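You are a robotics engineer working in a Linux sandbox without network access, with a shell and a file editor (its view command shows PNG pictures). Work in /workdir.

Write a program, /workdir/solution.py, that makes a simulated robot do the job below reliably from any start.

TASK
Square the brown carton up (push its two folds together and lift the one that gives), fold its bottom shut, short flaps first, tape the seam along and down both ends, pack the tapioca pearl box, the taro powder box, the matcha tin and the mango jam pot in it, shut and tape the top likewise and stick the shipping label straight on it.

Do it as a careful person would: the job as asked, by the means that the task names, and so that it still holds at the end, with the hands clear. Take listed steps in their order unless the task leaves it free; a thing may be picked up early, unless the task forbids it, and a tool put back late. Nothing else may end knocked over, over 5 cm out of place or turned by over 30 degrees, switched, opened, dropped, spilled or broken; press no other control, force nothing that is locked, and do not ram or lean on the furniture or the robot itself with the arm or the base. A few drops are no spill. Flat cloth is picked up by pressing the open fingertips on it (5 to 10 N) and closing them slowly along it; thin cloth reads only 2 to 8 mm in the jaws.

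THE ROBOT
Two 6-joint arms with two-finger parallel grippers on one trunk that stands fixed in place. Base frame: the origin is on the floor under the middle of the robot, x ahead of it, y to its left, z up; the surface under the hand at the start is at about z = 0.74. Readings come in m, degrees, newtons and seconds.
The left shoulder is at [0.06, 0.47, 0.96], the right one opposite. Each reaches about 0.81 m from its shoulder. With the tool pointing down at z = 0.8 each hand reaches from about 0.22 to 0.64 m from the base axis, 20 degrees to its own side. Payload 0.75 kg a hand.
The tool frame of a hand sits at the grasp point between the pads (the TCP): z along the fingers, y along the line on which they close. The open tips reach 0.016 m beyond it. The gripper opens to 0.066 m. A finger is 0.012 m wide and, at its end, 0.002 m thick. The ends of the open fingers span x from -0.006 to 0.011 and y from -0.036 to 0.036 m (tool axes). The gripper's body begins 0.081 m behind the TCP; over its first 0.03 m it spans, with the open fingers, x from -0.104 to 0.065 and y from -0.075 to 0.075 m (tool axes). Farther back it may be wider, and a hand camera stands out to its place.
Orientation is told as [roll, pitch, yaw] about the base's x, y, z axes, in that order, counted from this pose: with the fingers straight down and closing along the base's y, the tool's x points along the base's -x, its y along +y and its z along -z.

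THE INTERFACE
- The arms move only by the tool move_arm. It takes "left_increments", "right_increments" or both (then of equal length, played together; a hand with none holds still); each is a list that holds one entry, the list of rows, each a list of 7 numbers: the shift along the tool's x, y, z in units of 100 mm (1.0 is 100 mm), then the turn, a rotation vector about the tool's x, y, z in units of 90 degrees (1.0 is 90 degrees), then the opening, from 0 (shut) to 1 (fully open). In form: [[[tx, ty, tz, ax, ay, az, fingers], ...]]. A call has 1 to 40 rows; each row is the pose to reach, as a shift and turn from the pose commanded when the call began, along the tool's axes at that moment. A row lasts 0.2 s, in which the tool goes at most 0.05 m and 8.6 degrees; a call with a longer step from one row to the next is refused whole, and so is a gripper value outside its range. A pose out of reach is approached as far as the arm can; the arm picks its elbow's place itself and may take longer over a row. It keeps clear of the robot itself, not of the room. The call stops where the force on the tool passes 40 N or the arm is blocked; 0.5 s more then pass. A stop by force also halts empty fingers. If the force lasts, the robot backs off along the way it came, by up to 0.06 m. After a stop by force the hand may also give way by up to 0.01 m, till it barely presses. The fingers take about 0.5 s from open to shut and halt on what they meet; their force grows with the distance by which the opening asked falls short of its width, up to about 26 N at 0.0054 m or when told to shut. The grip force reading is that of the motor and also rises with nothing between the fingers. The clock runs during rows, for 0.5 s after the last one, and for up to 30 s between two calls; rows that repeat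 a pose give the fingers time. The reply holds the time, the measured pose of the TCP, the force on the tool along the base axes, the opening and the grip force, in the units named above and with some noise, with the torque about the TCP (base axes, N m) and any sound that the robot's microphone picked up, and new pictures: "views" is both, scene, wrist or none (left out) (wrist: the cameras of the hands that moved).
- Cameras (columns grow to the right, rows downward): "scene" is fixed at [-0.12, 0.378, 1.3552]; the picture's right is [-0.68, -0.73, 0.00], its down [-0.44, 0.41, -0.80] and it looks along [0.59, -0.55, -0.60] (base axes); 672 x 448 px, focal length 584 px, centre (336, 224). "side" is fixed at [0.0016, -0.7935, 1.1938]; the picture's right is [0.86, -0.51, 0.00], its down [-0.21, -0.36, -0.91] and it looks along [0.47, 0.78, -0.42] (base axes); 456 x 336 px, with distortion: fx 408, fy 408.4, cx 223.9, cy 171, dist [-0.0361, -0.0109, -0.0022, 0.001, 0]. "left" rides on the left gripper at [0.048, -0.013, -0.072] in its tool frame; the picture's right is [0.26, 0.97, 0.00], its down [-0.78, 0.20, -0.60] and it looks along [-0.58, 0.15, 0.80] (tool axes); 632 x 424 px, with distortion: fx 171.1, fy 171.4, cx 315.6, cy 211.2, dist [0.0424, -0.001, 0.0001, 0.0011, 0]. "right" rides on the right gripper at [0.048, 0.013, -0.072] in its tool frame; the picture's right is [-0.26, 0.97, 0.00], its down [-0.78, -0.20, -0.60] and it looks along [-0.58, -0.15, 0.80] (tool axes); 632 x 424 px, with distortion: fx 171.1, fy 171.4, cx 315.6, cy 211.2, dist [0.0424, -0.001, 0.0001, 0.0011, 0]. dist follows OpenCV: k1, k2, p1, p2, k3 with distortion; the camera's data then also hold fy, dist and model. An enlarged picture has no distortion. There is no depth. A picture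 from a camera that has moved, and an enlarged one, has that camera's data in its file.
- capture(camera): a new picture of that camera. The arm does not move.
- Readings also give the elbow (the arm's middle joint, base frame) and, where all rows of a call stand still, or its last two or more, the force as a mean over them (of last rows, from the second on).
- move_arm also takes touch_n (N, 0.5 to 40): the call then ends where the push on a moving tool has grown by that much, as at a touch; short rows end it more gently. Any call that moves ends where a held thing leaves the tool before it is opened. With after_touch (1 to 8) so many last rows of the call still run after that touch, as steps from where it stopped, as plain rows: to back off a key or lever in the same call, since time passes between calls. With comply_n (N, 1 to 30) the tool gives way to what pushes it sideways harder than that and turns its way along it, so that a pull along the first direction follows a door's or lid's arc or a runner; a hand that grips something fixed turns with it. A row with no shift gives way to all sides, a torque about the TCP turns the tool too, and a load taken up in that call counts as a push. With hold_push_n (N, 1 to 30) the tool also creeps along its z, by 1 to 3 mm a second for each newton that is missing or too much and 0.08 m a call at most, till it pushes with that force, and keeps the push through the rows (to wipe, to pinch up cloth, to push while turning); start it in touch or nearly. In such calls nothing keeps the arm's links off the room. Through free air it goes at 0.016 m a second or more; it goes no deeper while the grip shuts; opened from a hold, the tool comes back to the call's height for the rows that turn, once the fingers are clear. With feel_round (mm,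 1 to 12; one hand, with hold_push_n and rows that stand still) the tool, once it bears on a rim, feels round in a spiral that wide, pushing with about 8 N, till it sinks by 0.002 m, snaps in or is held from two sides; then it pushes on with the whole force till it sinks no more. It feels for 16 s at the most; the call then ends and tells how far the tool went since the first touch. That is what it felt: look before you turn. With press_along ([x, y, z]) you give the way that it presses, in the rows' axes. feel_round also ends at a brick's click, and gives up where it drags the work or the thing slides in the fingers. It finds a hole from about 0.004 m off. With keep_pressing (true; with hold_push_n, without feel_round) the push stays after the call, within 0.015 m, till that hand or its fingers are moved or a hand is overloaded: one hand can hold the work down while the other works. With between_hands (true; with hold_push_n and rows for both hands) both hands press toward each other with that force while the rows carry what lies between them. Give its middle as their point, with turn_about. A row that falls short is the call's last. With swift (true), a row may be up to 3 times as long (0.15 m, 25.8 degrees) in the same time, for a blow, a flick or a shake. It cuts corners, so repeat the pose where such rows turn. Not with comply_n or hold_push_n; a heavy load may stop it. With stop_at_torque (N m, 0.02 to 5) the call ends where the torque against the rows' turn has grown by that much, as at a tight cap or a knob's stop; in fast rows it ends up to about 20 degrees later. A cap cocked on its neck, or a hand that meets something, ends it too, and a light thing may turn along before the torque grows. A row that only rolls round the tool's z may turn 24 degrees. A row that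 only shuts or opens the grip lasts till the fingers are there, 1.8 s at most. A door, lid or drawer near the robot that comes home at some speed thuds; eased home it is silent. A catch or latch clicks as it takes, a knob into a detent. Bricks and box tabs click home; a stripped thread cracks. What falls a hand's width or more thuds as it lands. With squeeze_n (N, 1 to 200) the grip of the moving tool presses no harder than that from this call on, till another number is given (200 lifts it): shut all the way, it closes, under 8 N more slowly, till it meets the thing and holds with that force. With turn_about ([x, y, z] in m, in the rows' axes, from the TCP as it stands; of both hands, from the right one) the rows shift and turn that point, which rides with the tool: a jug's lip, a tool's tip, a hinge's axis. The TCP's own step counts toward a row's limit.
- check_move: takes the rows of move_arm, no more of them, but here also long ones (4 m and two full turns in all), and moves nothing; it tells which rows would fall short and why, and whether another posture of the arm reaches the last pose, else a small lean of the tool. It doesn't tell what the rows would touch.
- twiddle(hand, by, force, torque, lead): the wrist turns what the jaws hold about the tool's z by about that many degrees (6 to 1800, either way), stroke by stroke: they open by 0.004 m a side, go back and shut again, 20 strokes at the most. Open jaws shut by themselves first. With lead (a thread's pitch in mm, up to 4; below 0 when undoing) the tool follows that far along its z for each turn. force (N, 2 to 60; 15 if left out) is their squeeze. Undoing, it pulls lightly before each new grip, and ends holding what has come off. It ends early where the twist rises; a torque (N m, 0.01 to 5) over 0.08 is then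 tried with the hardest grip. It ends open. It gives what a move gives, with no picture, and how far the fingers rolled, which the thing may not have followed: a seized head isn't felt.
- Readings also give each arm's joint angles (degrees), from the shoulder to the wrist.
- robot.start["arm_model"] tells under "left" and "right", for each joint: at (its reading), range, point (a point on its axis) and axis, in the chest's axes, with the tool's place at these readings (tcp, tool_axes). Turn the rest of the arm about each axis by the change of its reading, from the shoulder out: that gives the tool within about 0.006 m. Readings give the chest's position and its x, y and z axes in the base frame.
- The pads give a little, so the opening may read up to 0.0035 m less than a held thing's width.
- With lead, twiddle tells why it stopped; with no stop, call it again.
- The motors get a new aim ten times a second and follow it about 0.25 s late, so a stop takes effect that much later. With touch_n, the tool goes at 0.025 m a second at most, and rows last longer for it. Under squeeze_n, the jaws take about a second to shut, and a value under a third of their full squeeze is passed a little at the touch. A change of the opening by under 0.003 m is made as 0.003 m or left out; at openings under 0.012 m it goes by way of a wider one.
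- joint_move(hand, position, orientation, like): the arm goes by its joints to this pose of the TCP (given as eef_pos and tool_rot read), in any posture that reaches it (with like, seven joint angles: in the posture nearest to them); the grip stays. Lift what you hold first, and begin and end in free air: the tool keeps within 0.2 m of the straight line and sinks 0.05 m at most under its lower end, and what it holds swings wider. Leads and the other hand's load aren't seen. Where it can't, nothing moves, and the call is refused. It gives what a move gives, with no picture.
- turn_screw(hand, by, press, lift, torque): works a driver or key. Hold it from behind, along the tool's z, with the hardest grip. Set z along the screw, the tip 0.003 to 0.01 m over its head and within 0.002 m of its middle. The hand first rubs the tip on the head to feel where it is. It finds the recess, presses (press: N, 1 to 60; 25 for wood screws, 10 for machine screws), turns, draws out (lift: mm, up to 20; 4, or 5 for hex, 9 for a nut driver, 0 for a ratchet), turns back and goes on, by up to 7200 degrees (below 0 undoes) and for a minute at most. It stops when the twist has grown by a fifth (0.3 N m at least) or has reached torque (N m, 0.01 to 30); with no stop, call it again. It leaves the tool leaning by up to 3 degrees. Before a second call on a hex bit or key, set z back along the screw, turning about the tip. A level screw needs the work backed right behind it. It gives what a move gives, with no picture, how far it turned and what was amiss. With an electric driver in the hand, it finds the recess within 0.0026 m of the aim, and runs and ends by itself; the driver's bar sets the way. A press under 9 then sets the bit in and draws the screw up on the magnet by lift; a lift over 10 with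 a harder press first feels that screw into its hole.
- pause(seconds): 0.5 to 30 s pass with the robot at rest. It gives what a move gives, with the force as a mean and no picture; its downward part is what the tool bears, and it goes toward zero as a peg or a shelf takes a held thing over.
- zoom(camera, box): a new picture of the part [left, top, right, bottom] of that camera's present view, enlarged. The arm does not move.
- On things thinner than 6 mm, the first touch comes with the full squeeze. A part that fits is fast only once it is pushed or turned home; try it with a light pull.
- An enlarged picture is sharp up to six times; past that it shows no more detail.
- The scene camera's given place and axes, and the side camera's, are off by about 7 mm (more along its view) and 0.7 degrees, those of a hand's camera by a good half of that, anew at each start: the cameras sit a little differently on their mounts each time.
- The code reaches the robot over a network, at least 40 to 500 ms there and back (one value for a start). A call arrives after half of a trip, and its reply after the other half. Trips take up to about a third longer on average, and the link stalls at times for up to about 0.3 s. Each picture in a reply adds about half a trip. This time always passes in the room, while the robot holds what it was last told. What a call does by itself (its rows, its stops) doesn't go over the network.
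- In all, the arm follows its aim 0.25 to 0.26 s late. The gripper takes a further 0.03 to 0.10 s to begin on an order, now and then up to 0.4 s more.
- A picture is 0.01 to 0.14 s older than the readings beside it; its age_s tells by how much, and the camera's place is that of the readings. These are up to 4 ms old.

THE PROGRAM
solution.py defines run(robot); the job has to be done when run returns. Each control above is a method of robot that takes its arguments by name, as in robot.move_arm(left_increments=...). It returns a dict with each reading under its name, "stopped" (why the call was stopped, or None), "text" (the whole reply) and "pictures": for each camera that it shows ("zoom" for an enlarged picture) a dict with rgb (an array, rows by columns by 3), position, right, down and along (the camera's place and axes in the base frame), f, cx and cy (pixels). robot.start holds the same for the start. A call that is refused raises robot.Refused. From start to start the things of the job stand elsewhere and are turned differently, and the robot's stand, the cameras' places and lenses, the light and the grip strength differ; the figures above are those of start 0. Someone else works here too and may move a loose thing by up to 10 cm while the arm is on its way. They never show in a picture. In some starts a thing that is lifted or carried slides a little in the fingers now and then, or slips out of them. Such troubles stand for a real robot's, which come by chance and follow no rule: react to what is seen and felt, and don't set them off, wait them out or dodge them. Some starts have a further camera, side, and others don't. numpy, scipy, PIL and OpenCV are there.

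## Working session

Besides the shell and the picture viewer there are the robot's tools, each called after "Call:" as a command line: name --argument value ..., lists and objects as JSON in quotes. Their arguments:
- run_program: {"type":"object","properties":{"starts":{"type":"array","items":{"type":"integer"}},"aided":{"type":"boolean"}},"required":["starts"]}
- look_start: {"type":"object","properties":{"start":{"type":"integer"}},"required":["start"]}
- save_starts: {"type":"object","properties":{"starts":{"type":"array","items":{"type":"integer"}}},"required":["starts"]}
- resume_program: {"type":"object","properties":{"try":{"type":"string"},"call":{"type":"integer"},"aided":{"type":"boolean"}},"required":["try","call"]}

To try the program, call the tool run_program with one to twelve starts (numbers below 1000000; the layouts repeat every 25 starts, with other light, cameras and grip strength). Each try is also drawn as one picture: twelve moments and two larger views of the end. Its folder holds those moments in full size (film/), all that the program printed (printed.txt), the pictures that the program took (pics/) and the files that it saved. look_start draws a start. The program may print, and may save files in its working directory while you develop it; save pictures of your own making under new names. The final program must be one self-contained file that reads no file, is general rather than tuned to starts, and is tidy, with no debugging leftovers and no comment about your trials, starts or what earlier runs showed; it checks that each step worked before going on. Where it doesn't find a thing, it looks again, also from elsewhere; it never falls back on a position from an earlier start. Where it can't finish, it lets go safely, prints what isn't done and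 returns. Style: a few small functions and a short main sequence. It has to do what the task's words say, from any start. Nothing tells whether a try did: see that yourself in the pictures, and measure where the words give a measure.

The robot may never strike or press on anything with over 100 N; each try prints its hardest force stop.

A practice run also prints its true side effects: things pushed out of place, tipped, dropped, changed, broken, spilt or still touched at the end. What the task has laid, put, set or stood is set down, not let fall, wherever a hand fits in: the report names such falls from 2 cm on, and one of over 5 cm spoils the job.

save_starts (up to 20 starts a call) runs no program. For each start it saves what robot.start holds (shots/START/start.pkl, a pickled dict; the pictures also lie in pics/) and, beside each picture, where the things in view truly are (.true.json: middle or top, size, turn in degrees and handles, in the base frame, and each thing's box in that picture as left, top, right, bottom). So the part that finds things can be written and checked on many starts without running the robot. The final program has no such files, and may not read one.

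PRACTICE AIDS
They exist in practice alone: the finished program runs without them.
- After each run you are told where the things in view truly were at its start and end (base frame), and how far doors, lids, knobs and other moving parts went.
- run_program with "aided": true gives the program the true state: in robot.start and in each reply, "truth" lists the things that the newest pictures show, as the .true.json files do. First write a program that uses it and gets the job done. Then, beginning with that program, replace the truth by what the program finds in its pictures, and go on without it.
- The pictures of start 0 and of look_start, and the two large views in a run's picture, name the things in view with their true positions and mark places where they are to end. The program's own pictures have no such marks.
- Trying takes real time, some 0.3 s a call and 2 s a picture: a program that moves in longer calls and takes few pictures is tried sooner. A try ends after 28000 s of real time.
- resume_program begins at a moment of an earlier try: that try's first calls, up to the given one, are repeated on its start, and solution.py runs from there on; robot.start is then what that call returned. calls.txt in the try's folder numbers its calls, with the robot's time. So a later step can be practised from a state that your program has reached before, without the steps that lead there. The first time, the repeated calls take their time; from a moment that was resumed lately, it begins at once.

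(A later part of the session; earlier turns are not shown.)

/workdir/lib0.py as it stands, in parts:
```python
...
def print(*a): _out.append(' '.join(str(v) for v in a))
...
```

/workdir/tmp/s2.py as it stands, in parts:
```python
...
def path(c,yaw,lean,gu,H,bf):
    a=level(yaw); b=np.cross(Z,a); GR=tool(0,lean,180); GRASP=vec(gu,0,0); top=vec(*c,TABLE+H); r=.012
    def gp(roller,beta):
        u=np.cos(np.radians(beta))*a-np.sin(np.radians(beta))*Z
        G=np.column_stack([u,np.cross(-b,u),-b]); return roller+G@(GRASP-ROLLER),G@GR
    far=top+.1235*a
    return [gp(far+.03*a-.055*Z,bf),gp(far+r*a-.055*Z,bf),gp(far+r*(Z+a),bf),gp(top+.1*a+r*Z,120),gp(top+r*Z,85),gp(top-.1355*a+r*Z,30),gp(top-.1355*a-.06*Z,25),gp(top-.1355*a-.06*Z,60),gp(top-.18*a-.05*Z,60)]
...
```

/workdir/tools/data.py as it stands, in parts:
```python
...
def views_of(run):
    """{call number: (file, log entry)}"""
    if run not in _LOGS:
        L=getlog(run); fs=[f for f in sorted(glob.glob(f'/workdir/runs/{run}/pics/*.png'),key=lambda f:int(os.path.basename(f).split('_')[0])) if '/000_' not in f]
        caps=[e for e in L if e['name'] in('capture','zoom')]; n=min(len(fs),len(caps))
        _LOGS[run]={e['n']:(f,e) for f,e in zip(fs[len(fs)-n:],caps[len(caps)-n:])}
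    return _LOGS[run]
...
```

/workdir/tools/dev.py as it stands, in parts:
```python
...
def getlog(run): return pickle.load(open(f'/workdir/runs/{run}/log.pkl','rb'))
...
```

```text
truly, at the end (base frame, m): brown carton middle [0.408, -0.083, 0.792], turned -43.0 degrees; tapioca pearl box middle [0.416, -0.159, 0.767], turned -45.0 degrees; brown carton inside top [0.348, -0.146, 0.748], turned -43.0 degrees; taro powder box middle [0.358, -0.214, 0.765], turned 135.0 degrees; matcha tin middle [0.341, -0.068, 0.768], turned -130.0 degrees; mango jam pot middle [0.278, -0.131, 0.768], turned 0.0 degrees; shipping label middle [0.377, -0.116, 0.845], turned -136.0 degrees; brown carton right top flap middle [0.405, -0.199, 0.839], turned to 90.0 degrees (shut 90.0, open 0.0); brown carton back top flap middle [0.317, -0.177, 0.843], turned to 90.1 degrees (shut 90.0, open 0.0); brown carton right wall middle [0.436, -0.229, 0.792], turned to 90.4 degrees (shut 90.0, open 0.0); brown carton back wall middle [0.287, -0.208, 0.792], turned to 89.6 degrees (shut 90.0, open 0.0); brown carton front top flap middle [0.378, -0.114, 0.843], turned to 90.3 degrees (shut 90.0, open 0.0); red tape gun middle [0.538, -0.55, 0.769], turned 13.0 degrees; brown carton left top flap middle [0.29, -0.092, 0.839], turned to 90.0 degrees (shut 90.0, open 0.0); brown carton back bottom flap middle [0.317, -0.177, 0.742], turned to 90.0 degrees (shut 90.0, open 0.0); brown carton left wall middle [0.259, -0.062, 0.792], turned to 90.4 degrees (shut 90.0, open 0.0)
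truly, parts that move: brown carton left bottom flap turns from 90 (shut) to 0 (open) degrees: 0 at the start, -0.4 to 140.3 on the way, 89.7 at the end; brown carton front bottom flap turns from 90 (shut) to 0 (open) degrees: 0 at the start, -8.6 to 90.5 on the way, 90 at the end; brown carton left wall turns from 90 (shut) to 0 (open) degrees: 2 at the start, 2 to 135 on the way, 90.4 at the end; brown carton back bottom flap turns from 90 (shut) to 0 (open) degrees: 0 at the start, -4.5 to 90.5 on the way, 90 at the end; brown carton left top flap turns from 90 (shut) to 0 (open) degrees: 0 at the start, -0.1 to 125.4 on the way, 90 at the end; brown carton right bottom flap turns from 90 (shut) to 0 (open) degrees: -0 at the start, -0.3 to 141.6 on the way, 89.7 at the end; brown carton back wall turns from 90 (shut) to 0 (open) degrees: 178 at the start, 45 to 178 on the way, 89.6 at the end; brown carton front top flap turns from 90 (shut) to 0 (open) degrees: 0 at the start, -4.1 to 90.3 on the way, 90.3 at the end
Trying again: the carton does not open.

start 320: the program ran to its end; ended at 1648 s after 700 calls; force stops 0; side effects: none; picture: runs/109_start320/film.png
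truly, at the start (base frame, m): brown carton middle [0.423, -0.142, 0.742], turned -60.0 degrees; tapioca pearl box middle [0.3, 0.129, 0.76], turned -70.0 degrees; brown carton inside top [0.384, -0.165, 0.828], turned -60.0 degrees; taro powder box middle [0.418, 0.182, 0.758], turned 100.0 degrees; matcha tin middle [0.534, 0.153, 0.76], turned 130.0 degrees; mango jam pot middle [0.514, 0.299, 0.76], turned -112.0 degrees; shipping label middle [0.656, 0.104, 0.815], turned -80.0 degrees; brown carton left bottom flap middle [0.327, -0.157, 0.749], turned to 0.0 degrees (shut 90.0, open 0.0); brown carton front bottom flap middle [0.342, -0.19, 0.742], turned to 0.0 degrees (shut 90.0, open 0.0); brown carton left wall middle [0.405, -0.112, 0.749], turned to 2.0 degrees (shut 90.0, open 0.0); water globe middle [0.36, 0.84, 0.789], turned -90.0 degrees; brown carton left top flap middle [0.483, -0.066, 0.749], turned to 0.0 degrees (shut 90.0, open 0.0); brown carton front top flap middle [0.504, -0.095, 0.742], turned to 0.0 degrees (shut 90.0, open 0.0); coffee cylinder middle [0.34, 0.955, 0.787], turned -90.0 degrees; brown carton back bottom flap middle [0.428, -0.336, 0.752], turned to 0.0 degrees (shut 90.0, open 0.0); brown carton back wall middle [0.509, -0.289, 0.752], turned to 178.0 degrees (shut 90.0, open 0.0)
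truly, at the end (base frame, m): brown carton middle [0.402, -0.085, 0.792], turned -37.0 degrees; tapioca pearl box middle [0.419, -0.161, 0.767], turned 142.0 degrees; brown carton inside top [0.349, -0.154, 0.748], turned -37.0 degrees; taro powder box middle [0.368, -0.222, 0.765], turned -38.0 degrees; matcha tin middle [0.333, -0.077, 0.768], turned -61.0 degrees; mango jam pot middle [0.282, -0.148, 0.768], turned -22.0 degrees; shipping label middle [0.374, -0.124, 0.845], turned -128.0 degrees; brown carton right top flap middle [0.412, -0.202, 0.839], turned to 90.0 degrees (shut 90.0, open 0.0); brown carton back top flap middle [0.323, -0.189, 0.843], turned to 90.0 degrees (shut 90.0, open 0.0); red tape gun middle [0.431, -0.54, 0.769], turned 2.0 degrees; brown carton right wall middle [0.446, -0.228, 0.792], turned to 90.0 degrees (shut 90.0, open 0.0); brown carton back wall middle [0.297, -0.223, 0.792], turned to 90.0 degrees (shut 90.0, open 0.0); brown carton front top flap middle [0.376, -0.12, 0.843], turned to 90.3 degrees (shut 90.0, open 0.0); brown carton left top flap middle [0.287, -0.106, 0.839], turned to 90.0 degrees (shut 90.0, open 0.0); brown carton back bottom flap middle [0.323, -0.189, 0.742], turned to 90.0 degrees (shut 90.0, open 0.0); brown carton front bottom flap middle [0.376, -0.12, 0.742], turned to 90.0 degrees (shut 90.0, open 0.0)
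truly, parts that move: brown carton left bottom flap turns from 90 (shut) to 0 (open) degrees: 0 at the start, -0.7 to 139.2 on the way, 89.7 at the end; brown carton front bottom flap turns from 90 (shut) to 0 (open) degrees: 0 at the start, -7 to 90.4 on the way, 90 at the end; brown carton left wall turns from 90 (shut) to 0 (open) degrees: 2 at the start, 2 to 135 on the way, 90 at the end; brown carton left top flap turns from 90 (shut) to 0 (open) degrees: 0 at the start, 0 to 125.4 on the way, 90 at the end; brown carton front top flap turns from 90 (shut) to 0 (open) degrees: 0 at the start, -5.1 to 90.3 on the way, 90.3 at the end; brown carton back bottom flap turns from 90 (shut) to 0 (open) degrees: 0 at the start, -4.1 to 90.4 on the way, 90 at the end; brown carton back wall turns from 90 (shut) to 0 (open) degrees: 178 at the start, 45 to 178 on the way, 90 at the end; brown carton back top flap turns from 90 (shut) to 0 (open) degrees: 0 at the start, -7.1 to 90.3 on the way, 90 at the end
Trying again: an arm was stopped.

start 322: the program ran to its end; ended at 1702 s after 780 calls; force stops 0; side effects: none; picture: runs/109_start322/film.png
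truly, at the start (base frame, m): brown carton middle [0.396, -0.147, 0.742], turned -96.0 degrees; tapioca pearl box middle [0.356, 0.035, 0.76], turned 12.0 degrees; brown carton inside top [0.352, -0.142, 0.828], turned -96.0 degrees; taro powder box middle [0.436, 0.19, 0.758], turned -64.0 degrees; matcha tin middle [0.462, 0.051, 0.76], turned 48.0 degrees; mango jam pot middle [0.586, 0.244, 0.76], turned 141.0 degrees; shipping label middle [0.596, 0.035, 0.815], turned -107.0 degrees; brown carton left wall middle [0.4, -0.112, 0.749], turned to 2.0 degrees (shut 90.0, open 0.0); brown carton left bottom flap middle [0.311, -0.102, 0.749], turned to 0.0 degrees (shut 90.0, open 0.0); brown carton front bottom flap middle [0.303, -0.137, 0.742], turned to 0.0 degrees (shut 90.0, open 0.0); brown carton left top flap middle [0.49, -0.121, 0.749], turned to 0.0 degrees (shut 90.0, open 0.0); brown carton front top flap middle [0.49, -0.157, 0.742], turned to 0.0 degrees (shut 90.0, open 0.0); brown carton back wall middle [0.378, -0.316, 0.752], turned to 178.0 degrees (shut 90.0, open 0.0); brown carton back bottom flap middle [0.285, -0.305, 0.752], turned to 0.0 degrees (shut 90.0, open 0.0); brown carton back top flap middle [0.471, -0.326, 0.752], turned to 0.0 degrees (shut 90.0, open 0.0); label feeder middle [0.621, 0.028, 0.777], turned -107.0 degrees
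truly, at the end (base frame, m): brown carton middle [0.415, -0.075, 0.792], turned -38.0 degrees; tapioca pearl box middle [0.433, -0.147, 0.767], turned 140.0 degrees; brown carton inside top [0.362, -0.144, 0.748], turned -38.0 degrees; taro powder box middle [0.382, -0.209, 0.765], turned 141.0 degrees; matcha tin middle [0.348, -0.071, 0.768], turned -134.0 degrees; mango jam pot middle [0.294, -0.137, 0.768], turned 127.0 degrees; shipping label middle [0.389, -0.112, 0.845], turned -128.0 degrees; brown carton right top flap middle [0.424, -0.192, 0.839], turned to 90.0 degrees (shut 90.0, open 0.0); red tape gun middle [0.431, -0.535, 0.769], turned 9.0 degrees; brown carton back top flap middle [0.335, -0.178, 0.843], turned to 90.1 degrees (shut 90.0, open 0.0); brown carton back wall middle [0.309, -0.212, 0.792], turned to 90.1 degrees (shut 90.0, open 0.0); brown carton right wall middle [0.458, -0.218, 0.792], turned to 89.9 degrees (shut 90.0, open 0.0); brown carton front top flap middle [0.389, -0.109, 0.843], turned to 90.3 degrees (shut 90.0, open 0.0); brown carton left top flap middle [0.3, -0.096, 0.839], turned to 90.0 degrees (shut 90.0, open 0.0); brown carton back bottom flap middle [0.335, -0.178, 0.742], turned to 90.0 degrees (shut 90.0, open 0.0); brown carton left wall middle [0.265, -0.069, 0.792], turned to 89.9 degrees (shut 90.0, open 0.0)
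truly, parts that move: brown carton left wall turns from 90 (shut) to 0 (open) degrees: 2 at the start, 2 to 135 on the way, 89.9 at the end; brown carton left bottom flap turns from 90 (shut) to 0 (open) degrees: 0 at the start, 0 to 140.7 on the way, 89.7 at the end; brown carton front bottom flap turns from 90 (shut) to 0 (open) degrees: 0 at the start, -8.3 to 90.5 on the way, 90 at the end; brown carton left top flap turns from 90 (shut) to 0 (open) degrees: 0 at the start, 0 to 125.5 on the way, 90 at the end; brown carton front top flap turns from 90 (shut) to 0 (open) degrees: 0 at the start, -5.1 to 90.3 on the way, 90.3 at the end; brown carton back wall turns from 90 (shut) to 0 (open) degrees: 178 at the start, 45 to 178 on the way, 90.1 at the end; brown carton back bottom flap turns from 90 (shut) to 0 (open) degrees: 0 at the start, -4.5 to 90.5 on the way, 90 at the end; brown carton back top flap turns from 90 (shut) to 0 (open) degrees: 0 at the start, -3 to 90.3 on the way, 90.1 at the end
Trying again: the tapioca pearl box is not in the fingers.
Trying again: the mango jam pot is not where it was.

start 314: the program ran to its end; ended at 1539 s after 704 calls; force stops 0; side effects: none; picture: runs/109_start314/film.png
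truly, at the start (base frame, m): brown carton middle [0.34, -0.072, 0.742], turned -79.0 degrees; tapioca pearl box middle [0.343, 0.202, 0.76], turned -176.0 degrees; brown carton inside top [0.296, -0.08, 0.828], turned -79.0 degrees; taro powder box middle [0.416, 0.121, 0.758], turned 164.0 degrees; matcha tin middle [0.392, 0.292, 0.76], turned 3.0 degrees; mango jam pot middle [0.489, 0.29, 0.76], turned -67.0 degrees; shipping label middle [0.548, 0.142, 0.815], turned -93.0 degrees; brown carton left wall middle [0.333, -0.037, 0.749], turned to 2.0 degrees (shut 90.0, open 0.0); brown carton left bottom flap middle [0.245, -0.054, 0.749], turned to 0.0 degrees (shut 90.0, open 0.0); brown carton left top flap middle [0.421, -0.02, 0.749], turned to 0.0 degrees (shut 90.0, open 0.0); brown carton front bottom flap middle [0.247, -0.089, 0.742], turned to 0.0 degrees (shut 90.0, open 0.0); brown carton front top flap middle [0.432, -0.054, 0.742], turned to 0.0 degrees (shut 90.0, open 0.0); brown carton back wall middle [0.371, -0.239, 0.752], turned to 178.0 degrees (shut 90.0, open 0.0); brown carton back bottom flap middle [0.279, -0.256, 0.752], turned to 0.0 degrees (shut 90.0, open 0.0); brown carton back top flap middle [0.463, -0.221, 0.752], turned to 0.0 degrees (shut 90.0, open 0.0); label feeder middle [0.574, 0.141, 0.777], turned -93.0 degrees
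truly, at the end (base frame, m): brown carton middle [0.405, -0.081, 0.792], turned -42.0 degrees; tapioca pearl box middle [0.416, -0.156, 0.767], turned 136.0 degrees; brown carton inside top [0.347, -0.145, 0.748], turned -42.0 degrees; taro powder box middle [0.36, -0.214, 0.765], turned -44.0 degrees; matcha tin middle [0.337, -0.071, 0.768], turned -158.0 degrees; mango jam pot middle [0.277, -0.135, 0.768], turned 32.0 degrees; shipping label middle [0.373, -0.114, 0.845], turned -133.0 degrees; red tape gun middle [0.433, -0.438, 0.769], turned 33.0 degrees; brown carton right top flap middle [0.405, -0.197, 0.839], turned to 90.0 degrees (shut 90.0, open 0.0); brown carton back top flap middle [0.316, -0.177, 0.843], turned to 90.1 degrees (shut 90.0, open 0.0); brown carton right wall middle [0.437, -0.226, 0.792], turned to 90.7 degrees (shut 90.0, open 0.0); brown carton back wall middle [0.287, -0.209, 0.792], turned to 89.3 degrees (shut 90.0, open 0.0); brown carton front top flap middle [0.376, -0.113, 0.843], turned to 90.3 degrees (shut 90.0, open 0.0); label feeder middle [0.574, 0.141, 0.777], turned -93.0 degrees; brown carton left top flap middle [0.287, -0.093, 0.839], turned to 90.0 degrees (shut 90.0, open 0.0); brown carton back bottom flap middle [0.316, -0.177, 0.742], turned to 90.0 degrees (shut 90.0, open 0.0)
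truly, parts that move: brown carton left wall turns from 90 (shut) to 0 (open) degrees: 2 at the start, 2 to 135 on the way, 90.7 at the end; brown carton left bottom flap turns from 90 (shut) to 0 (open) degrees: 0 at the start, 0 to 138.2 on the way, 89.7 at the end; brown carton left top flap turns from 90 (shut) to 0 (open) degrees: 0 at the start, 0 to 125.4 on the way, 90 at the end; brown carton front bottom flap turns from 90 (shut) to 0 (open) degrees: 0 at the start, -8.1 to 90.4 on the way, 90 at the end; brown carton front top flap turns from 90 (shut) to 0 (open) degrees: 0 at the start, -6.6 to 90.3 on the way, 90.3 at the end; brown carton back wall turns from 90 (shut) to 0 (open) degrees: 178 at the start, 45 to 178 on the way, 89.3 at the end; brown carton back bottom flap turns from 90 (shut) to 0 (open) degrees: 0 at the start, -4.5 to 90.4 on the way, 90 at the end; brown carton back top flap turns from 90 (shut) to 0 (open) degrees: 0 at the start, -7.5 to 90.3 on the way, 90.1 at the end
Trying again: the matcha tin is not in the fingers.
```

```bash
cd /workdir && ls && cat runs/109_start310/out.txt | tail -60 && cat runs/109_start310/printed.txt | tail -20
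```

```text
__pycache__
exp
lib0.py
old
pics
runs
shots
solution.py
src
start0
tmp
tools
[163] carton 337 -162 -38 89 sh 0.95 e 5 4 0  TOUR
== 5 fold_short at call 163
[172] carton 337 -162 -37 89 sh 0.98 e 5 4 0  TOUR
[179] trail 4.8
[180] trail 4.0
[189] trail 4.7
[190] trail 3.4
== 6 seal at call 196
[212] carton 339 -165 -37 91 sh 0.97 e 5 5 1 lbf=85 rbf=84 TOUR
[241] astride 3.5
[251] carton 342 -163 -34 89 sh 0.95 e 6 6 1 lbf=95 rbf=94 TOUR
[254] tape g 370 -647 1 sh 0.77 e 11 4 1  
[259] grasp [-4.7 -0.5  1.6  0.5 -3.2 -1. ] share 0.43
[260] STOP stopped in row 20 (right hand): the held thing left the tool; the commanded pose is now the measured one < seal attempt take_gun travel move
[260] TEXT heard: thud
[260] RETRY Failed('an arm was stopped')
[292] tape g 535 -498 50 sh 0.44 e 15 3 -21  TOUR
[292] RETRY Failed('the tape gun is not where it was')
[324] tape g 538 -499 51 sh 0.31 e 18 2 -20  TOUR
[324] RETRY Failed('the tape gun is not to be seen')
[356] tape g 538 -499 52 sh 0.29 e 19 1 -19  TOUR
[356] RETRY Failed('the tape gun is not to be seen')
[359] RETRY Failed('the tape gun is not to be seen')
[419] carton 344 -167 -33 89 sh 0.93 e 6 6 0 bbf=53 fbf=54 TOUR
[437] astride 4.1
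[447] carton 342 -166 -33 88 sh 0.99 e 5 5 1  TOUR
[463] tape g 538 -499 52 sh 0.30 e 19 1 -19  TOUR
[463] RETRY Failed('the tape gun is not to be seen')
[495] tape g 538 -500 51 sh 0.35 e 18 1 -20  TOUR
[495] RETRY Failed('the tape gun is not to be seen')
[527] tape g 538 -500 51 sh 0.28 e 18 1 -20  TOUR
[527] RETRY Failed('the tape gun is not to be seen')
[559] tape g 538 -500 51 sh 0.32 e 18 1 -20  TOUR
[559] RETRY Failed('the tape gun is not to be seen')
[562] RETRY Failed('the tape gun is not to be seen')
[621] carton 342 -166 -34 89 sh 0.91 e 5 4 0 bbf=53 fbf=54 TOUR
[639] astride 3.9
[649] carton 342 -165 -33 88 sh 0.99 e 6 5 1  TOUR
[665] tape g 538 -500 51 sh 0.33 e 18 1 -20  TOUR
[665] RETRY Failed('the tape gun is not to be seen')
[697] tape g 538 -500 51 sh 0.32 e 18 1 -20  TOUR
[697] RETRY Failed('the tape gun is not to be seen')
[729] tape g 538 -499 51 sh 0.32 e 18 2 -20  TOUR
[729] RETRY Failed('the tape gun is not to be seen')
[761] tape g 538 -500 51 sh 0.30 e 18 1 -20  TOUR
[761] RETRY Failed('the tape gun is not to be seen')
[764] RETRY Failed('the tape gun is not to be seen')
[820] carton 343 -164 -33 88 sh 0.94 e 5 5 0 bbf=53 fbf=54 TOUR
[838] astride 3.4
[848] carton 343 -162 -32 88 sh 0.96 e 5 5 1  TOUR
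[864] tape g 538 -500 51 sh 0.33 e 18 1 -20  TOUR
[864] RETRY Failed('the tape gun is not to be seen')
[896] tape g 538 -500 51 sh 0.29 e 18 1 -20  TOUR
[896] RETRY Failed('the tape gun is not to be seen')
[928] tape g 538 -499 51 sh 0.31 e 18 1 -20  TOUR
[928] RETRY Failed('the tape gun is not to be seen')
[960] tape g 538 -500 51 sh 0.32 e 18 1 -20  TOUR
[960] RETRY Failed('the tape gun is not to be seen')
[963] RETRY Failed('the tape gun is not to be seen')
FAIL Failed('the tape gun is not to be seen') attempt:1648 > seal:1722 > attempt:1648 > take_gun:1466 > slide_gun:1421 > grasp_gun:1401 > confirm:789 > locate:781 > find:1845 > find:773
Trying again: an arm was stopped.
Trying again: the tape gun is not where it was.
Trying again: the tape gun is not to be seen.
Trying again: the tape gun is not to be seen.
Trying again: the tape gun is not to be seen.
Trying again: the tape gun is not to be seen.
Trying again: the tape gun is not to be seen.
Trying again: the tape gun is not to be seen.
Trying again: the tape gun is not to be seen.
Trying again: the tape gun is not to be seen.
Trying again: the tape gun is not to be seen.
Trying again: the tape gun is not to be seen.
Trying again: the tape gun is not to be seen.
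Trying again: the tape gun is not to be seen.
Trying again: the tape gun is not to be seen.
```

```bash
cd /workdir && cat src/g_tape.py
```

```text
# ---------------------------------------------------------------- the tape gun

ROLLER = vec(0.228, -0.0325, 0)         # from the middle of the handle: x along it, z along the roll's axis
GUN = [(0.1245, 0.0265, 0, 0.06), (0.18, -0.015, 0, 0.035), (0.217, -0.025, 0, 0.033), (-0.05, 0, 0, 0.022),
       (0, 0, 0, 0.022)]
GUN_HEIGHT = 0.029
GUN_GRASP = vec(0.0406, 0, 0.001), tool(0, 42, 180)
GUN_REST = Place((0.37, -0.645, TABLE), 0)
END = LENGTH / 2 + CARD + 0.012         # the roller's middle when it touches an end wall


def handle_pose(place, rot, height=0.0, grip=None):
    return place.at(*(GUN_GRASP[0] + (GUN_HEIGHT + height) * Z)), place.axes @ rot, grip


def grasp_gun(rig, rot):
    arm = rig.right
    rig.travel(arm, *handle_pose(rig.places['tape gun'], rot, 0.09, 0.8))
    place = confirm(rig, arm, 'tape gun')
    rig.move({arm: [handle_pose(place, rot, 0.06), handle_pose(place, rot)]}, step=0.012)
    shut_on(rig, arm, 'tape gun', 0.02)
    del rig.things['tape gun']
    return place


def leave_gun(rig, place):
    rig.release([rig.right], 0.8, 0.09)
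    rig.places['tape gun'] = place
    locate(rig, 'tape gun', [look(rig, rig.right)])


def slide_gun(rig, goal):
    """Bring it along the table to this place, unless it is there."""
    for tries_left in (2, 1, 0):
        if rig.places['tape gun'].near(goal, 0.025, 12):
            return
        if not tries_left:
            raise Failed('the tape gun is not at its place')
        grasp_gun(rig, tool(0, -10))
        rig.move({rig.right: [handle_pose(goal, tool(0, -10))]}, step=0.012)
        leave_gun(rig, goal)


def carry_gun(arm, grasp):
    """grasp: the hand's pose in the gun's frame."""
    def in_hand(point):
        return grasp[1].T @ (point - grasp[0])

    arm.load = [(*in_hand(ball[:3]), ball[3]) for ball in GUN]
    arm.weight, arm.point = (3.0, in_hand(vec(0.105, 0.01, 0))), in_hand(ROLLER)


def see_grasp(rig):
    """The gun sags in the fingers. Gives the hand's pose in the gun's frame."""
    view = look(rig, rig.right)
    pos, rot = rig.right.pose()

    def grasp(n):
        return GUN_GRASP[0] + n[:3] / 1000, rotmat(np.radians(n[3:])) @ GUN_GRASP[1]

    def build(n):
        at, own = grasp(n)
        axes = rot @ own.T
        return [(placed(boxes, pos - axes @ (at + GUN_HEIGHT * Z), axes), *colours)
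                for boxes, *colours in LOOKS['tape gun'][0]]

    model = Model(build, (-3, 0, -1, 0, -7, -1), (3, 1, 3, 1, 7, 1), 0.008)
    fit([view], model, (24, 12, 6, 3, 2))
    rig.note('grasp', model)
    if model.share < 0.3:
        raise Failed('the tape gun does not sit well in the fingers')
    carry_gun(rig.right, grasp(model.numbers))
    return grasp(model.numbers)


def gun_pose(top, grasp, along, height, slope):
    """The roller is at this point of the seam; at slope 90 the handle stands straight over it."""
    axes = top.axes @ turn(Y, slope) @ turn(X, 90)
    return top.at(along, 0, height) + axes @ (grasp[0] - ROLLER), axes @ grasp[1], None


def take_gun(rig, top):
    """Bring it to the carton's far end."""
    slide_gun(rig, GUN_REST)
    arm, place = rig.right, grasp_gun(rig, GUN_GRASP[1])
    carry_gun(arm, GUN_GRASP)
    arm.source = arm.aim
    rig.move({arm: [handle_pose(place, GUN_GRASP[1], 0.12)]}, step=0.012)
    rig.travel(arm, *gun_pose(top, see_grasp(rig), END + 0.025, 0.05, 100))


def put_gun_down(rig, place=GUN_REST):
    arm = rig.right
    if arm.load:
        rig.travel(arm, *handle_pose(GUN_REST, GUN_GRASP[1], 0.11))
        rig.move({arm: [handle_pose(GUN_REST, GUN_GRASP[1], 0.03)]}, step=0.012)
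        arm.unload()
        rig.move({arm: [handle_pose(GUN_REST, GUN_GRASP[1])]}, step=0.008)
        leave_gun(rig, GUN_REST)
    slide_gun(rig, place)


def hold_aside(rig, top):
    """The left hand leaves the seam and bears on the carton next to it."""
    left, rot = rig.left, tool(-65, 65)
    left.push = 0 * Z
    rig.move({left: [(left.aim[0] + top.axes @ vec(0, aside, 0.03), None, None) for aside in (0, 0.1)]})
    rig.move({left: [top.pose(vec(0, 0.064, height), rot) for height in (0.02, 0)]}, step=0.015)
    bear_down(rig, left, 18)


class Strip:
    """A strip of tape, laid part by part. Each part gives whether it has stuck: tape that sticks is heard to rip
    off the roll every few centimetres, and a strip that ends is heard to snap."""

    def __init__(self, rig, top):
        self.rig, self.top, self.grasp = rig, top, see_grasp(rig)
        self.steepest = next((slope for slope in range(135, 110, -3) if margin(
            rig.right.joints_for(*gun_pose(top, self.grasp, END + 0.012, -0.035, slope)[:2])) > 12), 110)

    def roll(self, points, push=0 * X, step=0.008):
        """Lead the roller through these points. Gives what was heard."""
        self.rig.right.push = self.top.axes @ push
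        poses = [gun_pose(self.top, self.grasp, along, height, min(slope, self.steepest))
                 for along, height, slope in points]
        reply = self.rig.move({self.rig.right: poses}, step=step)
        return ''.join(line for line in reply['text'].splitlines() if line.startswith('heard'))

    def sticks(self, *legs):
        sounds = ''.join(self.roll(*leg) for leg in legs)
        return sounds.count('rip') >= 3 and 'snap' not in sounds

    def far_wall(self):
        self.roll([(END + 0.025, 0.05, 100), (END + 0.025, -0.02, 120)], step=0.025)
        for push in (4.5, 6, 7):
            self.roll([(END + 0.012, -0.035, 135)], step=0.025)
            self.roll([(END - 0.002, -0.034, 135)], (1 - push) * X, 0.004)
            if 'rip' in self.roll([(END - 0.002, 0, 135)], Z - push * X):
                return True
        return False

    def far_half(self):
        round_the_edge = (END - 0.001, 0.012, 130), (END - 0.005, 0.03, 125), (END - 0.018, 0.028, 120)
        return self.sticks((round_the_edge, Z - 2 * X),
                           ([(END - 0.02, 0.012, 120)], -2 * X - 6 * Z),
                           ([(0.07, 0.012, 100), (0.01, 0.012, 85)], -1.5 * X - 6 * Z))

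    def near_half(self):
        hold_aside(self.rig, self.top)
        return self.sticks(([(-0.06, 0.012, 65), (-0.105, 0.012, 45), (-0.125, 0.012, 35)], -0.5 * X - 5 * Z),
                           ([(-0.142, 0.008, 30)], -Z),
                           ([(-0.142, -0.006, 30), (-0.13, -0.006, 30)], 0 * X),
                           ([(0.008 - END, -0.006, 30)], 5 * X))

    def near_wall(self):
        for push in (5, 6.5, 8):
            self.roll([(0.008 - END, -0.006, 30)], push * X)
            if 'rip' in self.roll([(0.008 - END, -0.039, 30)], push * X - Z):
                return True
        return False

    def cut_off(self):
        arm = self.rig.right
        along, height, _ = self.top.axes.T @ (arm.aim[0] + arm.aim[1] @ arm.point - self.top.centre)
        if along < -LENGTH / 2:
            self.roll([(-END - 0.025, height, 40)])
            self.roll([(-END - 0.04, 0.05, 45), (-END - 0.025, 0.12, 58)], step=0.015)
        else:
            self.roll([(along + 0.02, 0.05, 100)])


def lay_tape(rig, top):
    """One strip from the far wall over the top and down the near wall; a second one if that is not whole."""
    for _ in range(2):
        strip = Strip(rig, top)
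        whole = strip.far_wall() and strip.far_half() and strip.near_half() and strip.near_wall()
        strip.cut_off()
        if whole:
            return
    raise Failed('the tape does not stick')
```

```bash
cd /workdir && cat tmp/fa.py; cat tools/data.py; cat tools/dev.py; cat tools/res.sh; cat tools/brief.sh; cat tools/final.sh; cat tools/mk.sh
```

```text
import sys; sys.path.insert(0,'tools')
from dev import *
T={}; last=None
for e in getlog(sys.argv[1]):
    for t in e['reply'].get('truth') or []: T[t['name']]=t
    if int(sys.argv[2])<=e['n']<=int(sys.argv[3]) and e['reply'].get('truth'):
        s=[T['brown carton '+k]['now'] for k in('front top flap','back top flap','left top flap','right top flap')]
        if s!=last: print(e['n'],e['name'],s,[x[0] for x in e['site'][-4:]],T['red tape gun']['centre'],T['red tape gun']['yaw'],T['red tape gun'].get('tilt'))
        last=s
exec(open('/workdir/tools/dev.py').read())
import os
class FakeArm:
    def __init__(s,side): s.side=side; s.offset=np.zeros(6); s.mount=np.zeros(6); s.table=None; s.base=np.zeros(3)
    tool_at=Arm.tool_at
def dataset(run,arms=None,first=0):
    L=getlog(run); T={}; arms=arms or {s:FakeArm(s) for s in('left','right')}; V=[]
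    fs=[f for f in sorted(glob.glob(f'/workdir/runs/{run}/pics/*.png')) if '/000_' not in f]
    caps=[e for e in L if e['name'] in('capture','zoom')]; caps=caps[len(caps)-len(fs):]
    for e in L:
        for t in e['reply'].get('truth') or []: T[t['name']]=t
        if any(e is c for c in caps):
            f=fs.pop(0); c=e['args']['camera']
            if c in arms and e['n']>=first:
                arms[c].q=e['arms'][c]['q']; v=View(arms[c],loadpic(f)); v.file=f; v.truth=dict(T); v.n=e['n']; V.append(v)
    return arms,V,T
RUNS=[f'075_start{s}' for s in(0,3,4,8,9,12,15,18,21,24)]
def draw(V,m,zoom=1,centre=None,half=None):
    ims=[]; P=m.edges(m.numbers)[0]
    for v,mk,pl in zip(V,*m.found):
        im=cv2.resize(v.cam['rgb'],None,fx=zoom,fy=zoom,interpolation=cv2.INTER_CUBIC)
        r=(P[mk]-v.eye)@v.axes; e=(r*pl).sum(1)/np.linalg.norm(r,axis=1)/PIXEL
        for p,ee in zip((project(v.cam,P[mk])+.5)*zoom-.5,e): cv2.circle(im,(int(round(p[0])),int(round(p[1]))),1,(0,0,255) if abs(ee)<1 else(255,0,0),-1)
        if half:
            c=np.clip(project(v.cam,P.mean(0)),half,(632-half,424-half)).astype(int)*zoom; im=im[c[1]-half*zoom:c[1]+half*zoom,c[0]-half*zoom:c[0]+half*zoom]
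        ims.append(im)
    return ims
PAL=np.array([(0,0,0),(90,140,100),(170,120,70),(60,70,110),(255,255,255),(240,230,150),(170,110,220),(0,200,0),(255,140,0),(220,0,0),(0,255,255)],np.uint8)
def sheet(ims,cols,scale,out='/workdir/tmp/m1.png'):
    ims=[cv2.resize(i,None,fx=scale,fy=scale,interpolation=cv2.INTER_AREA) for i in ims]
    while len(ims)%cols: ims.append(ims[0]*0)
    cv2.imwrite(out,np.vstack([np.hstack(ims[i:i+cols]) for i in range(0,len(ims),cols)])[...,::-1])

def calibrated(run):
    arms,V,T=dataset(run); f=f'/workdir/tmp/cal_{run}.pkl'
    if not os.path.exists(f):
        t=T['brown carton']; sh=Model(lambda n:[(lying_boxes(spot(n),2),'card','table')],vec(t['centre'][0]*1e3,t['centre'][1]*1e3,t['yaw']+90),(.1,.1,.02))
        fit(V[:12],sh,(24,12,6,3,2,2),list(arms.values())); pickle.dump({s:(a.base,a.offset,a.mount) for s,a in arms.items()},open(f,'wb'))
    for s,c in pickle.load(open(f,'rb')).items(): arms[s].base,arms[s].offset,arms[s].mount=c
    for v in V: v.locate()
    return arms,V,T

_LOGS={}
def views_of(run):
    """{call number: (file, log entry)}"""
    if run not in _LOGS:
        L=getlog(run); fs=[f for f in sorted(glob.glob(f'/workdir/runs/{run}/pics/*.png'),key=lambda f:int(os.path.basename(f).split('_')[0])) if '/000_' not in f]
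        caps=[e for e in L if e['name'] in('capture','zoom')]; n=min(len(fs),len(caps))
        _LOGS[run]={e['n']:(f,e) for f,e in zip(fs[len(fs)-n:],caps[len(caps)-n:])}
    return _LOGS[run]
def view_at(run,n):
    f,e=views_of(run)[n]; a=Arm.__new__(Arm); a.__dict__.update(e['arms'][e['args']['camera']]); return View(a,loadpic(f))
def truth_at(run,n):
    T={}
    for e in getlog(run):
        if e['n']<=n:
            for t in e['reply'].get('truth') or []: T[t['name'].replace('brown carton ','')]=t
    return T
import sys,glob,pickle,json
src=''.join(open(f).read() for f in sorted(glob.glob('/workdir/src/[a-y]_*.py')))
exec(compile(src,'src','exec'))
np.set_printoptions(precision=3, suppress=True, linewidth=200)
def getlog(run): return pickle.load(open(f'/workdir/runs/{run}/log.pkl','rb'))
def loadpic(f):
    c=json.load(open(f.replace('.png','.json')))
    for k in('position','right','down','along'): c[k]=np.array(c[k])
    c['rgb']=cv2.imread(f)[...,::-1].copy(); return c
import types
_m=sys.modules['devplace']=types.ModuleType('devplace'); _m.Place=Place
def marks(run): return pickle.load(open(f'/workdir/runs/{run}/marks.pkl','rb'))
def mkrig(run,k):
    arms,rest,truth=[m for m in marks(run) if m[0]==k][0][2]
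    rig=Rig.__new__(Rig); rig.__dict__.update(rest); rig.truth=truth; rig.note=print
    for s in arms: a=Arm.__new__(Arm); a.__dict__.update(arms[s]); setattr(rig,s,a)
    rig.arms=rig.left,rig.right; return rig
KO=np.array([(-.005,0,-.161,.051),(-.099,0,-.11,.031),(0,.027,-.019,.044),(0,-.027,-.019,.044),(0,.032,-.079,.057),(0,-.032,-.079,.057)])
def ko(pos,rot):
    p=pos+KO[:,:3]@rot.T; o=np.stack([p[:,0]-.167,p[:,2]-.823],-1)
    return np.linalg.norm(np.maximum(o,0),axis=-1)+np.minimum(o.max(-1),0)-KO[:,3]
#!/bin/bash
# res.sh RUN K [LAST]: build a solution that resumes at step K; prints the call number
cd /workdir; echo "def main(rig): resume(rig,'$1',$2); steps(rig,$2,${3:-99})" > exp/res.py; tools/mk.sh exp/res.py
python3 - <<E
import pickle,sys,types
m=sys.modules['devplace']=types.ModuleType('devplace'); m.Place=type('Place',(),{})
print('call',[n for k,n,_ in pickle.load(open('runs/$1/marks.pkl','rb')) if k==$2])
E
#!/bin/bash
# brief.sh N [TAIL]: the unusual lines and the last lines of the last N runs
cd /workdir; for d in $(ls -dt runs/*/ | head -${1:-1} | sort -t_ -k1,1 -k2.6n); do echo "#### $d $(grep '^==' $d/out.txt | awk '{printf "%s@%s ",$2,$NF}')"; n=$(wc -l < $d/out.txt); awk -v n=$n -v t=${2:-3} '!/^==/ && (NR>n-t || /STOP|TEXT|REFUSED|FAIL|RETRY|rips|NOTE/)' $d/out.txt | cut -c1-200; done
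#!/bin/bash
# builds the tidy solution.py
cd /workdir; cat src/_head.txt src/[a-y]_*.py | grep -v 'rig\.note(\|model\.found' > solution.py; python3 -m py_compile solution.py
awk 'length>120{print "long line "FNR": "length}' solution.py; wc -l solution.py
#!/bin/bash
cd /workdir; cat src/[a-y]_*.py src/z_dev.py "$@" > solution.py; python3 -m py_compile solution.py
```

```bash
cd /workdir && python3 - <<'E'
import sys; sys.path.insert(0,'tools')
from data import *
run='109_start310'
last=None
for e in getlog(run):
    if 250<=e['n']<=300:
        for t in e['reply'].get('truth') or []:
            if t['name']=='red tape gun':
                s=json.dumps({k:t[k] for k in t if k not in('box',)})
                if s!=last: print(e['n'],s[:600])
                last=s
for e in getlog(run):
    if 252<=e['n']<=263: print(e['n'],e['name'],e['reply'].get('right_eef_pos'),e['reply'].get('right_tool_rot'),e['reply'].get('right_width'),e['reply'].get('stopped'))
print(sorted(k for k in views_of(run) if 250<k<300))
E
cat src/c_search.py
```

```text
252 {"name": "red tape gun", "centre": [0.447, -0.634, 0.769], "size": [0.307, 0.125, 0.058], "yaw": 0.0, "tilt": 0, "foot_top_z": [0.74, 0.798], "handles": [[0.354, -0.652, 0.769]]}
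257 {"name": "red tape gun", "centre": [0.448, -0.632, 0.884], "size": [0.307, 0.125, 0.058], "yaw": 1.0, "tilt": 6, "foot_top_z": [0.838, 0.93], "handles": [[0.355, -0.651, 0.894]]}
258 {"name": "red tape gun", "centre": [0.448, -0.632, 0.885], "size": [0.307, 0.125, 0.058], "yaw": 1.0, "tilt": 6, "foot_top_z": [0.838, 0.931], "handles": [[0.355, -0.651, 0.895]]}
259 {"name": "red tape gun", "centre": [0.448, -0.632, 0.885], "size": [0.307, 0.125, 0.058], "yaw": 1.0, "tilt": 6, "foot_top_z": [0.839, 0.931], "handles": [[0.355, -0.651, 0.895]]}
274 {"name": "red tape gun", "centre": [0.565, -0.424, 0.767], "size": [0.307, 0.125, 0.058], "yaw": 71.0, "tilt": 176, "foot_top_z": [0.727, 0.808], "handles": [[0.518, -0.506, 0.761]]}
252 move_arm [0.4074, -0.6431, 0.8597] [-3.6, 42.3, 177.5] 0.0528 None
253 pause [0.4072, -0.6431, 0.8593] [-3.7, 42.3, 177.4] 0.0528 None
254 capture None None None None
255 move_arm [0.4109, -0.6472, 0.7732] [-2.7, 43.3, 177.2] 0.0528 None
256 move_arm [0.4116, -0.6479, 0.7731] [-2.6, 43.4, 177.2] 0.0217 None
257 move_arm [0.4078, -0.6427, 0.8892] [-3.6, 42.0, 178.1] 0.0217 None
258 pause [0.4078, -0.6426, 0.8899] [-3.5, 42.0, 178.3] 0.0217 None
259 capture None None None None
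260 move_arm [0.5427, -0.4372, 1.0803] [53.9, -2.1, -39.9] 0.0 stopped in row 20 (right hand): the held thing left the tool; the commanded pose is now the measured one
261 move_arm [0.5431, -0.4373, 1.0829] [53.8, -2.5, -39.6] 0.013 None
262 move_arm [0.5207, -0.4563, 1.1411] [54.2, -3.4, -40.0] 0.013 None
263 move_arm [0.5206, -0.4562, 1.1425] [54.2, -3.5, -39.9] 0.013 None
[251, 254, 259, 267, 270, 273, 276, 280, 283, 286, 289, 292, 298]


# ---------------------------------------------------------------- finding the things

LOOKOUTS = {                            # position, and azimuth, lean and roll; a hand waits at its first one
    'left': [((0.36, 0.24, 1.06), (-45, 15, 0)), ((0.3, 0.2, 1.0), (60, 35, 180)),
             ((0.48, 0.12, 1.0), (-60, 35, 180)), ((0.5, 0.31, 1.04), (-90, 65, -130)),
             ((0.44, 0.01, 0.93), (-110, 20, 40)), ((0.28, -0.1, 1.0), (-10, 65, -170)),
             ((0.27, -0.09, 0.97), (-40, 50, -50)), ((0.28, -0.11, 1.02), (-120, 55, -170))],
    'right': [((0.36, -0.42, 1.06), (30, 15, 0)), ((0.36, -0.62, 1.04), (0, -5, 0)),
              ((0.33, -0.55, 1.0), (90, 60, 50)), ((0.32, -0.12, 0.95), (-40, 70, 120)),
              ((0.39, -0.23, 0.94), (-50, 45, -160)), ((0.29, 0.05, 0.93), (120, 5, 180)),
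              ((0.51, -0.37, 0.95), (70, 60, -160))],
}


def park(rig, *arms):
    for arm in arms:
        pos, angles = LOOKOUTS[arm.side][0]
        rig.travel(arm, vec(*pos), tool(*angles))


def look(rig, arm):
    rig.call('pause', seconds=0.5)
    return View(arm, rig.call('capture', camera=arm.side)['pictures'][arm.side])


def tour(rig, arms):
    """Views from those of their lookouts to which the arms can get."""
    for arm in arms:
        for pos, angles in LOOKOUTS[arm.side]:
            room = Room(FIXTURES + rig.boxes(), rig.other(arm).balls())
            if room.clearance(arm.balls(arm.joints_for(vec(*pos), tool(*angles)))) > 0.02:
                rig.travel(arm, vec(*pos), tool(*angles))
                yield look(rig, arm)
        park(rig, arm)


def spotted(views, model, yaws):
    """Fit the model where it is expected, or else wherever it is on the table."""
    expected = model.numbers
    for anywhere in (False, True):
        model.numbers = expected.copy()
        if anywhere:
            seek(views, model, yaws)
        fit(views, model, (16, 8, 4, 2, 2))
        if model.share > 0.42 and model.doubt[:2].max() < 2:
            return True
    model.numbers = expected
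    return False


def agrees(rig, model, share=0.6, arms=None):
    """Whether the hands see the model from where they are."""
    fit([look(rig, arm) for arm in arms or rig.arms], model, (24, 12, 6, 3, 2))
    rig.note('agrees', model)
    return model.share > share


def find(rig, name, model, yaws, views, arms):
    """Look from elsewhere too, till the model fits."""
    views, more = list(views), tour(rig, arms)
    while not spotted(views, model, yaws):
        views.append(next(more, None))
        if views[-1] is None:
            raise Failed(f'the {name} is not to be seen')
    rig.places[name] = spot(model.numbers)
    return rig.places[name]


def locate(rig, name, views):
    """Find one of the rigid things."""
    model = thing_model(name, rig.places.get(name, spot((0, 0, 0))))
    place = find(rig, name, model, LOOKS[name][1], views, {view.arm: None for view in views})
    rig.things[name] = solid(name, place)
    return place


def confirm(rig, arm, name):
    """A last look from close by, before the hand goes for a thing."""
    before, aim = rig.places[name], arm.aim
    if not locate(rig, name, [look(rig, arm)]).near(before, 0.015, 12) or arm.aim is not aim:
        raise Failed(f'the {name} is not where it was')
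    return rig.places[name]


def find_carton(rig, model, arms):
    """Find the carton, which is expected to be like the model. Gives its place."""
    rig.things['carton'] = model.build(model.numbers)[0][0]
    park(rig, *arms)
    yaws = model.numbers[2] + np.arange(-45, 46, 3)
    place = find(rig, 'carton', model, yaws, [look(rig, arm) for arm in arms], arms)
    rig.things['carton'] = model.build(model.numbers)[0][0]
    return place


def inside(points, boxes, reach):
    """Whether the points lie over or under any of the boxes, or within reach of that."""
    return np.any([(np.abs((points + (centre - points)[..., 2:] * Z - centre) @ axes) < half + reach).all(-1)
                   for centre, axes, half in boxes], axis=0)


def map_table(rig, views):
    """How far it is from each spot to the table's edge or to a thing that stays where it is."""
    cells = grid(*AREA, TABLE)
    free = np.any([palette('table')[view.sample(view.colours, cells)] for view in views], axis=0)
    free = binary_opening(free, iterations=2) | inside(cells, rig.things['carton'], 0.012)
    free = binary_closing(free | inside(cells, rig.boxes('carton', 'label'), 0.03), iterations=2)
    free &= ~inside(cells, rig.things['label'], 0)
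    rig.spare = CELL * distance_transform_edt(free)


def spare(rig, points):
    return map_coordinates(rig.spare, ((np.array(points)[:, :2] - np.array(AREA)[:, 0]) / CELL).T, order=1).min()


def survey(rig):
    """Learn the arms' errors from the outline of the flat carton, then find everything."""
    rig.things = {'unknown': [box((0.5, 0, TABLE), np.eye(3), (1, 1.4, 0.17)),
                              box((0.85, -0.1, 0.9), np.eye(3), (0.44, 0.9, 0.5))]}
    for _ in range(3):
        park(rig, *rig.arms)
        views, flat = list(tour(rig, rig.arms)), flat_model(spot((0, 0, 0)))
        seek(views, flat, range(-60, 61, 3))
        fit(views, flat, (24, 12, 6, 3, 2, 2), rig.arms)
        rig.note('flat', flat)
        if flat.share > 0.75:
            break
    else:
        raise Failed('the flat carton is not to be seen')
    for arm in rig.arms:
        arm.aim_q, arm.aim = arm.q + arm.offset, arm.pose()
    rig.things['carton'], rig.places['carton'] = flat.build(flat.numbers)[0][0], spot(flat.numbers)
    for name in LOOKS:
        locate(rig, name, views)
    del rig.things['unknown']
    rig.places['home of the gun'] = rig.places['tape gun']
    map_table(rig, views)


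def look_round(rig, arms):
    """Find the loose things on the table anew."""
    views = list(tour(rig, arms))
    for name in ('tape gun', *GOODS):
        model = thing_model(name, rig.places[name])
        if name not in rig.packed and spotted(views, model, LOOKS[name][1]):
            rig.places[name] = spot(model.numbers)
            rig.things[name] = solid(name, rig.places[name])
```

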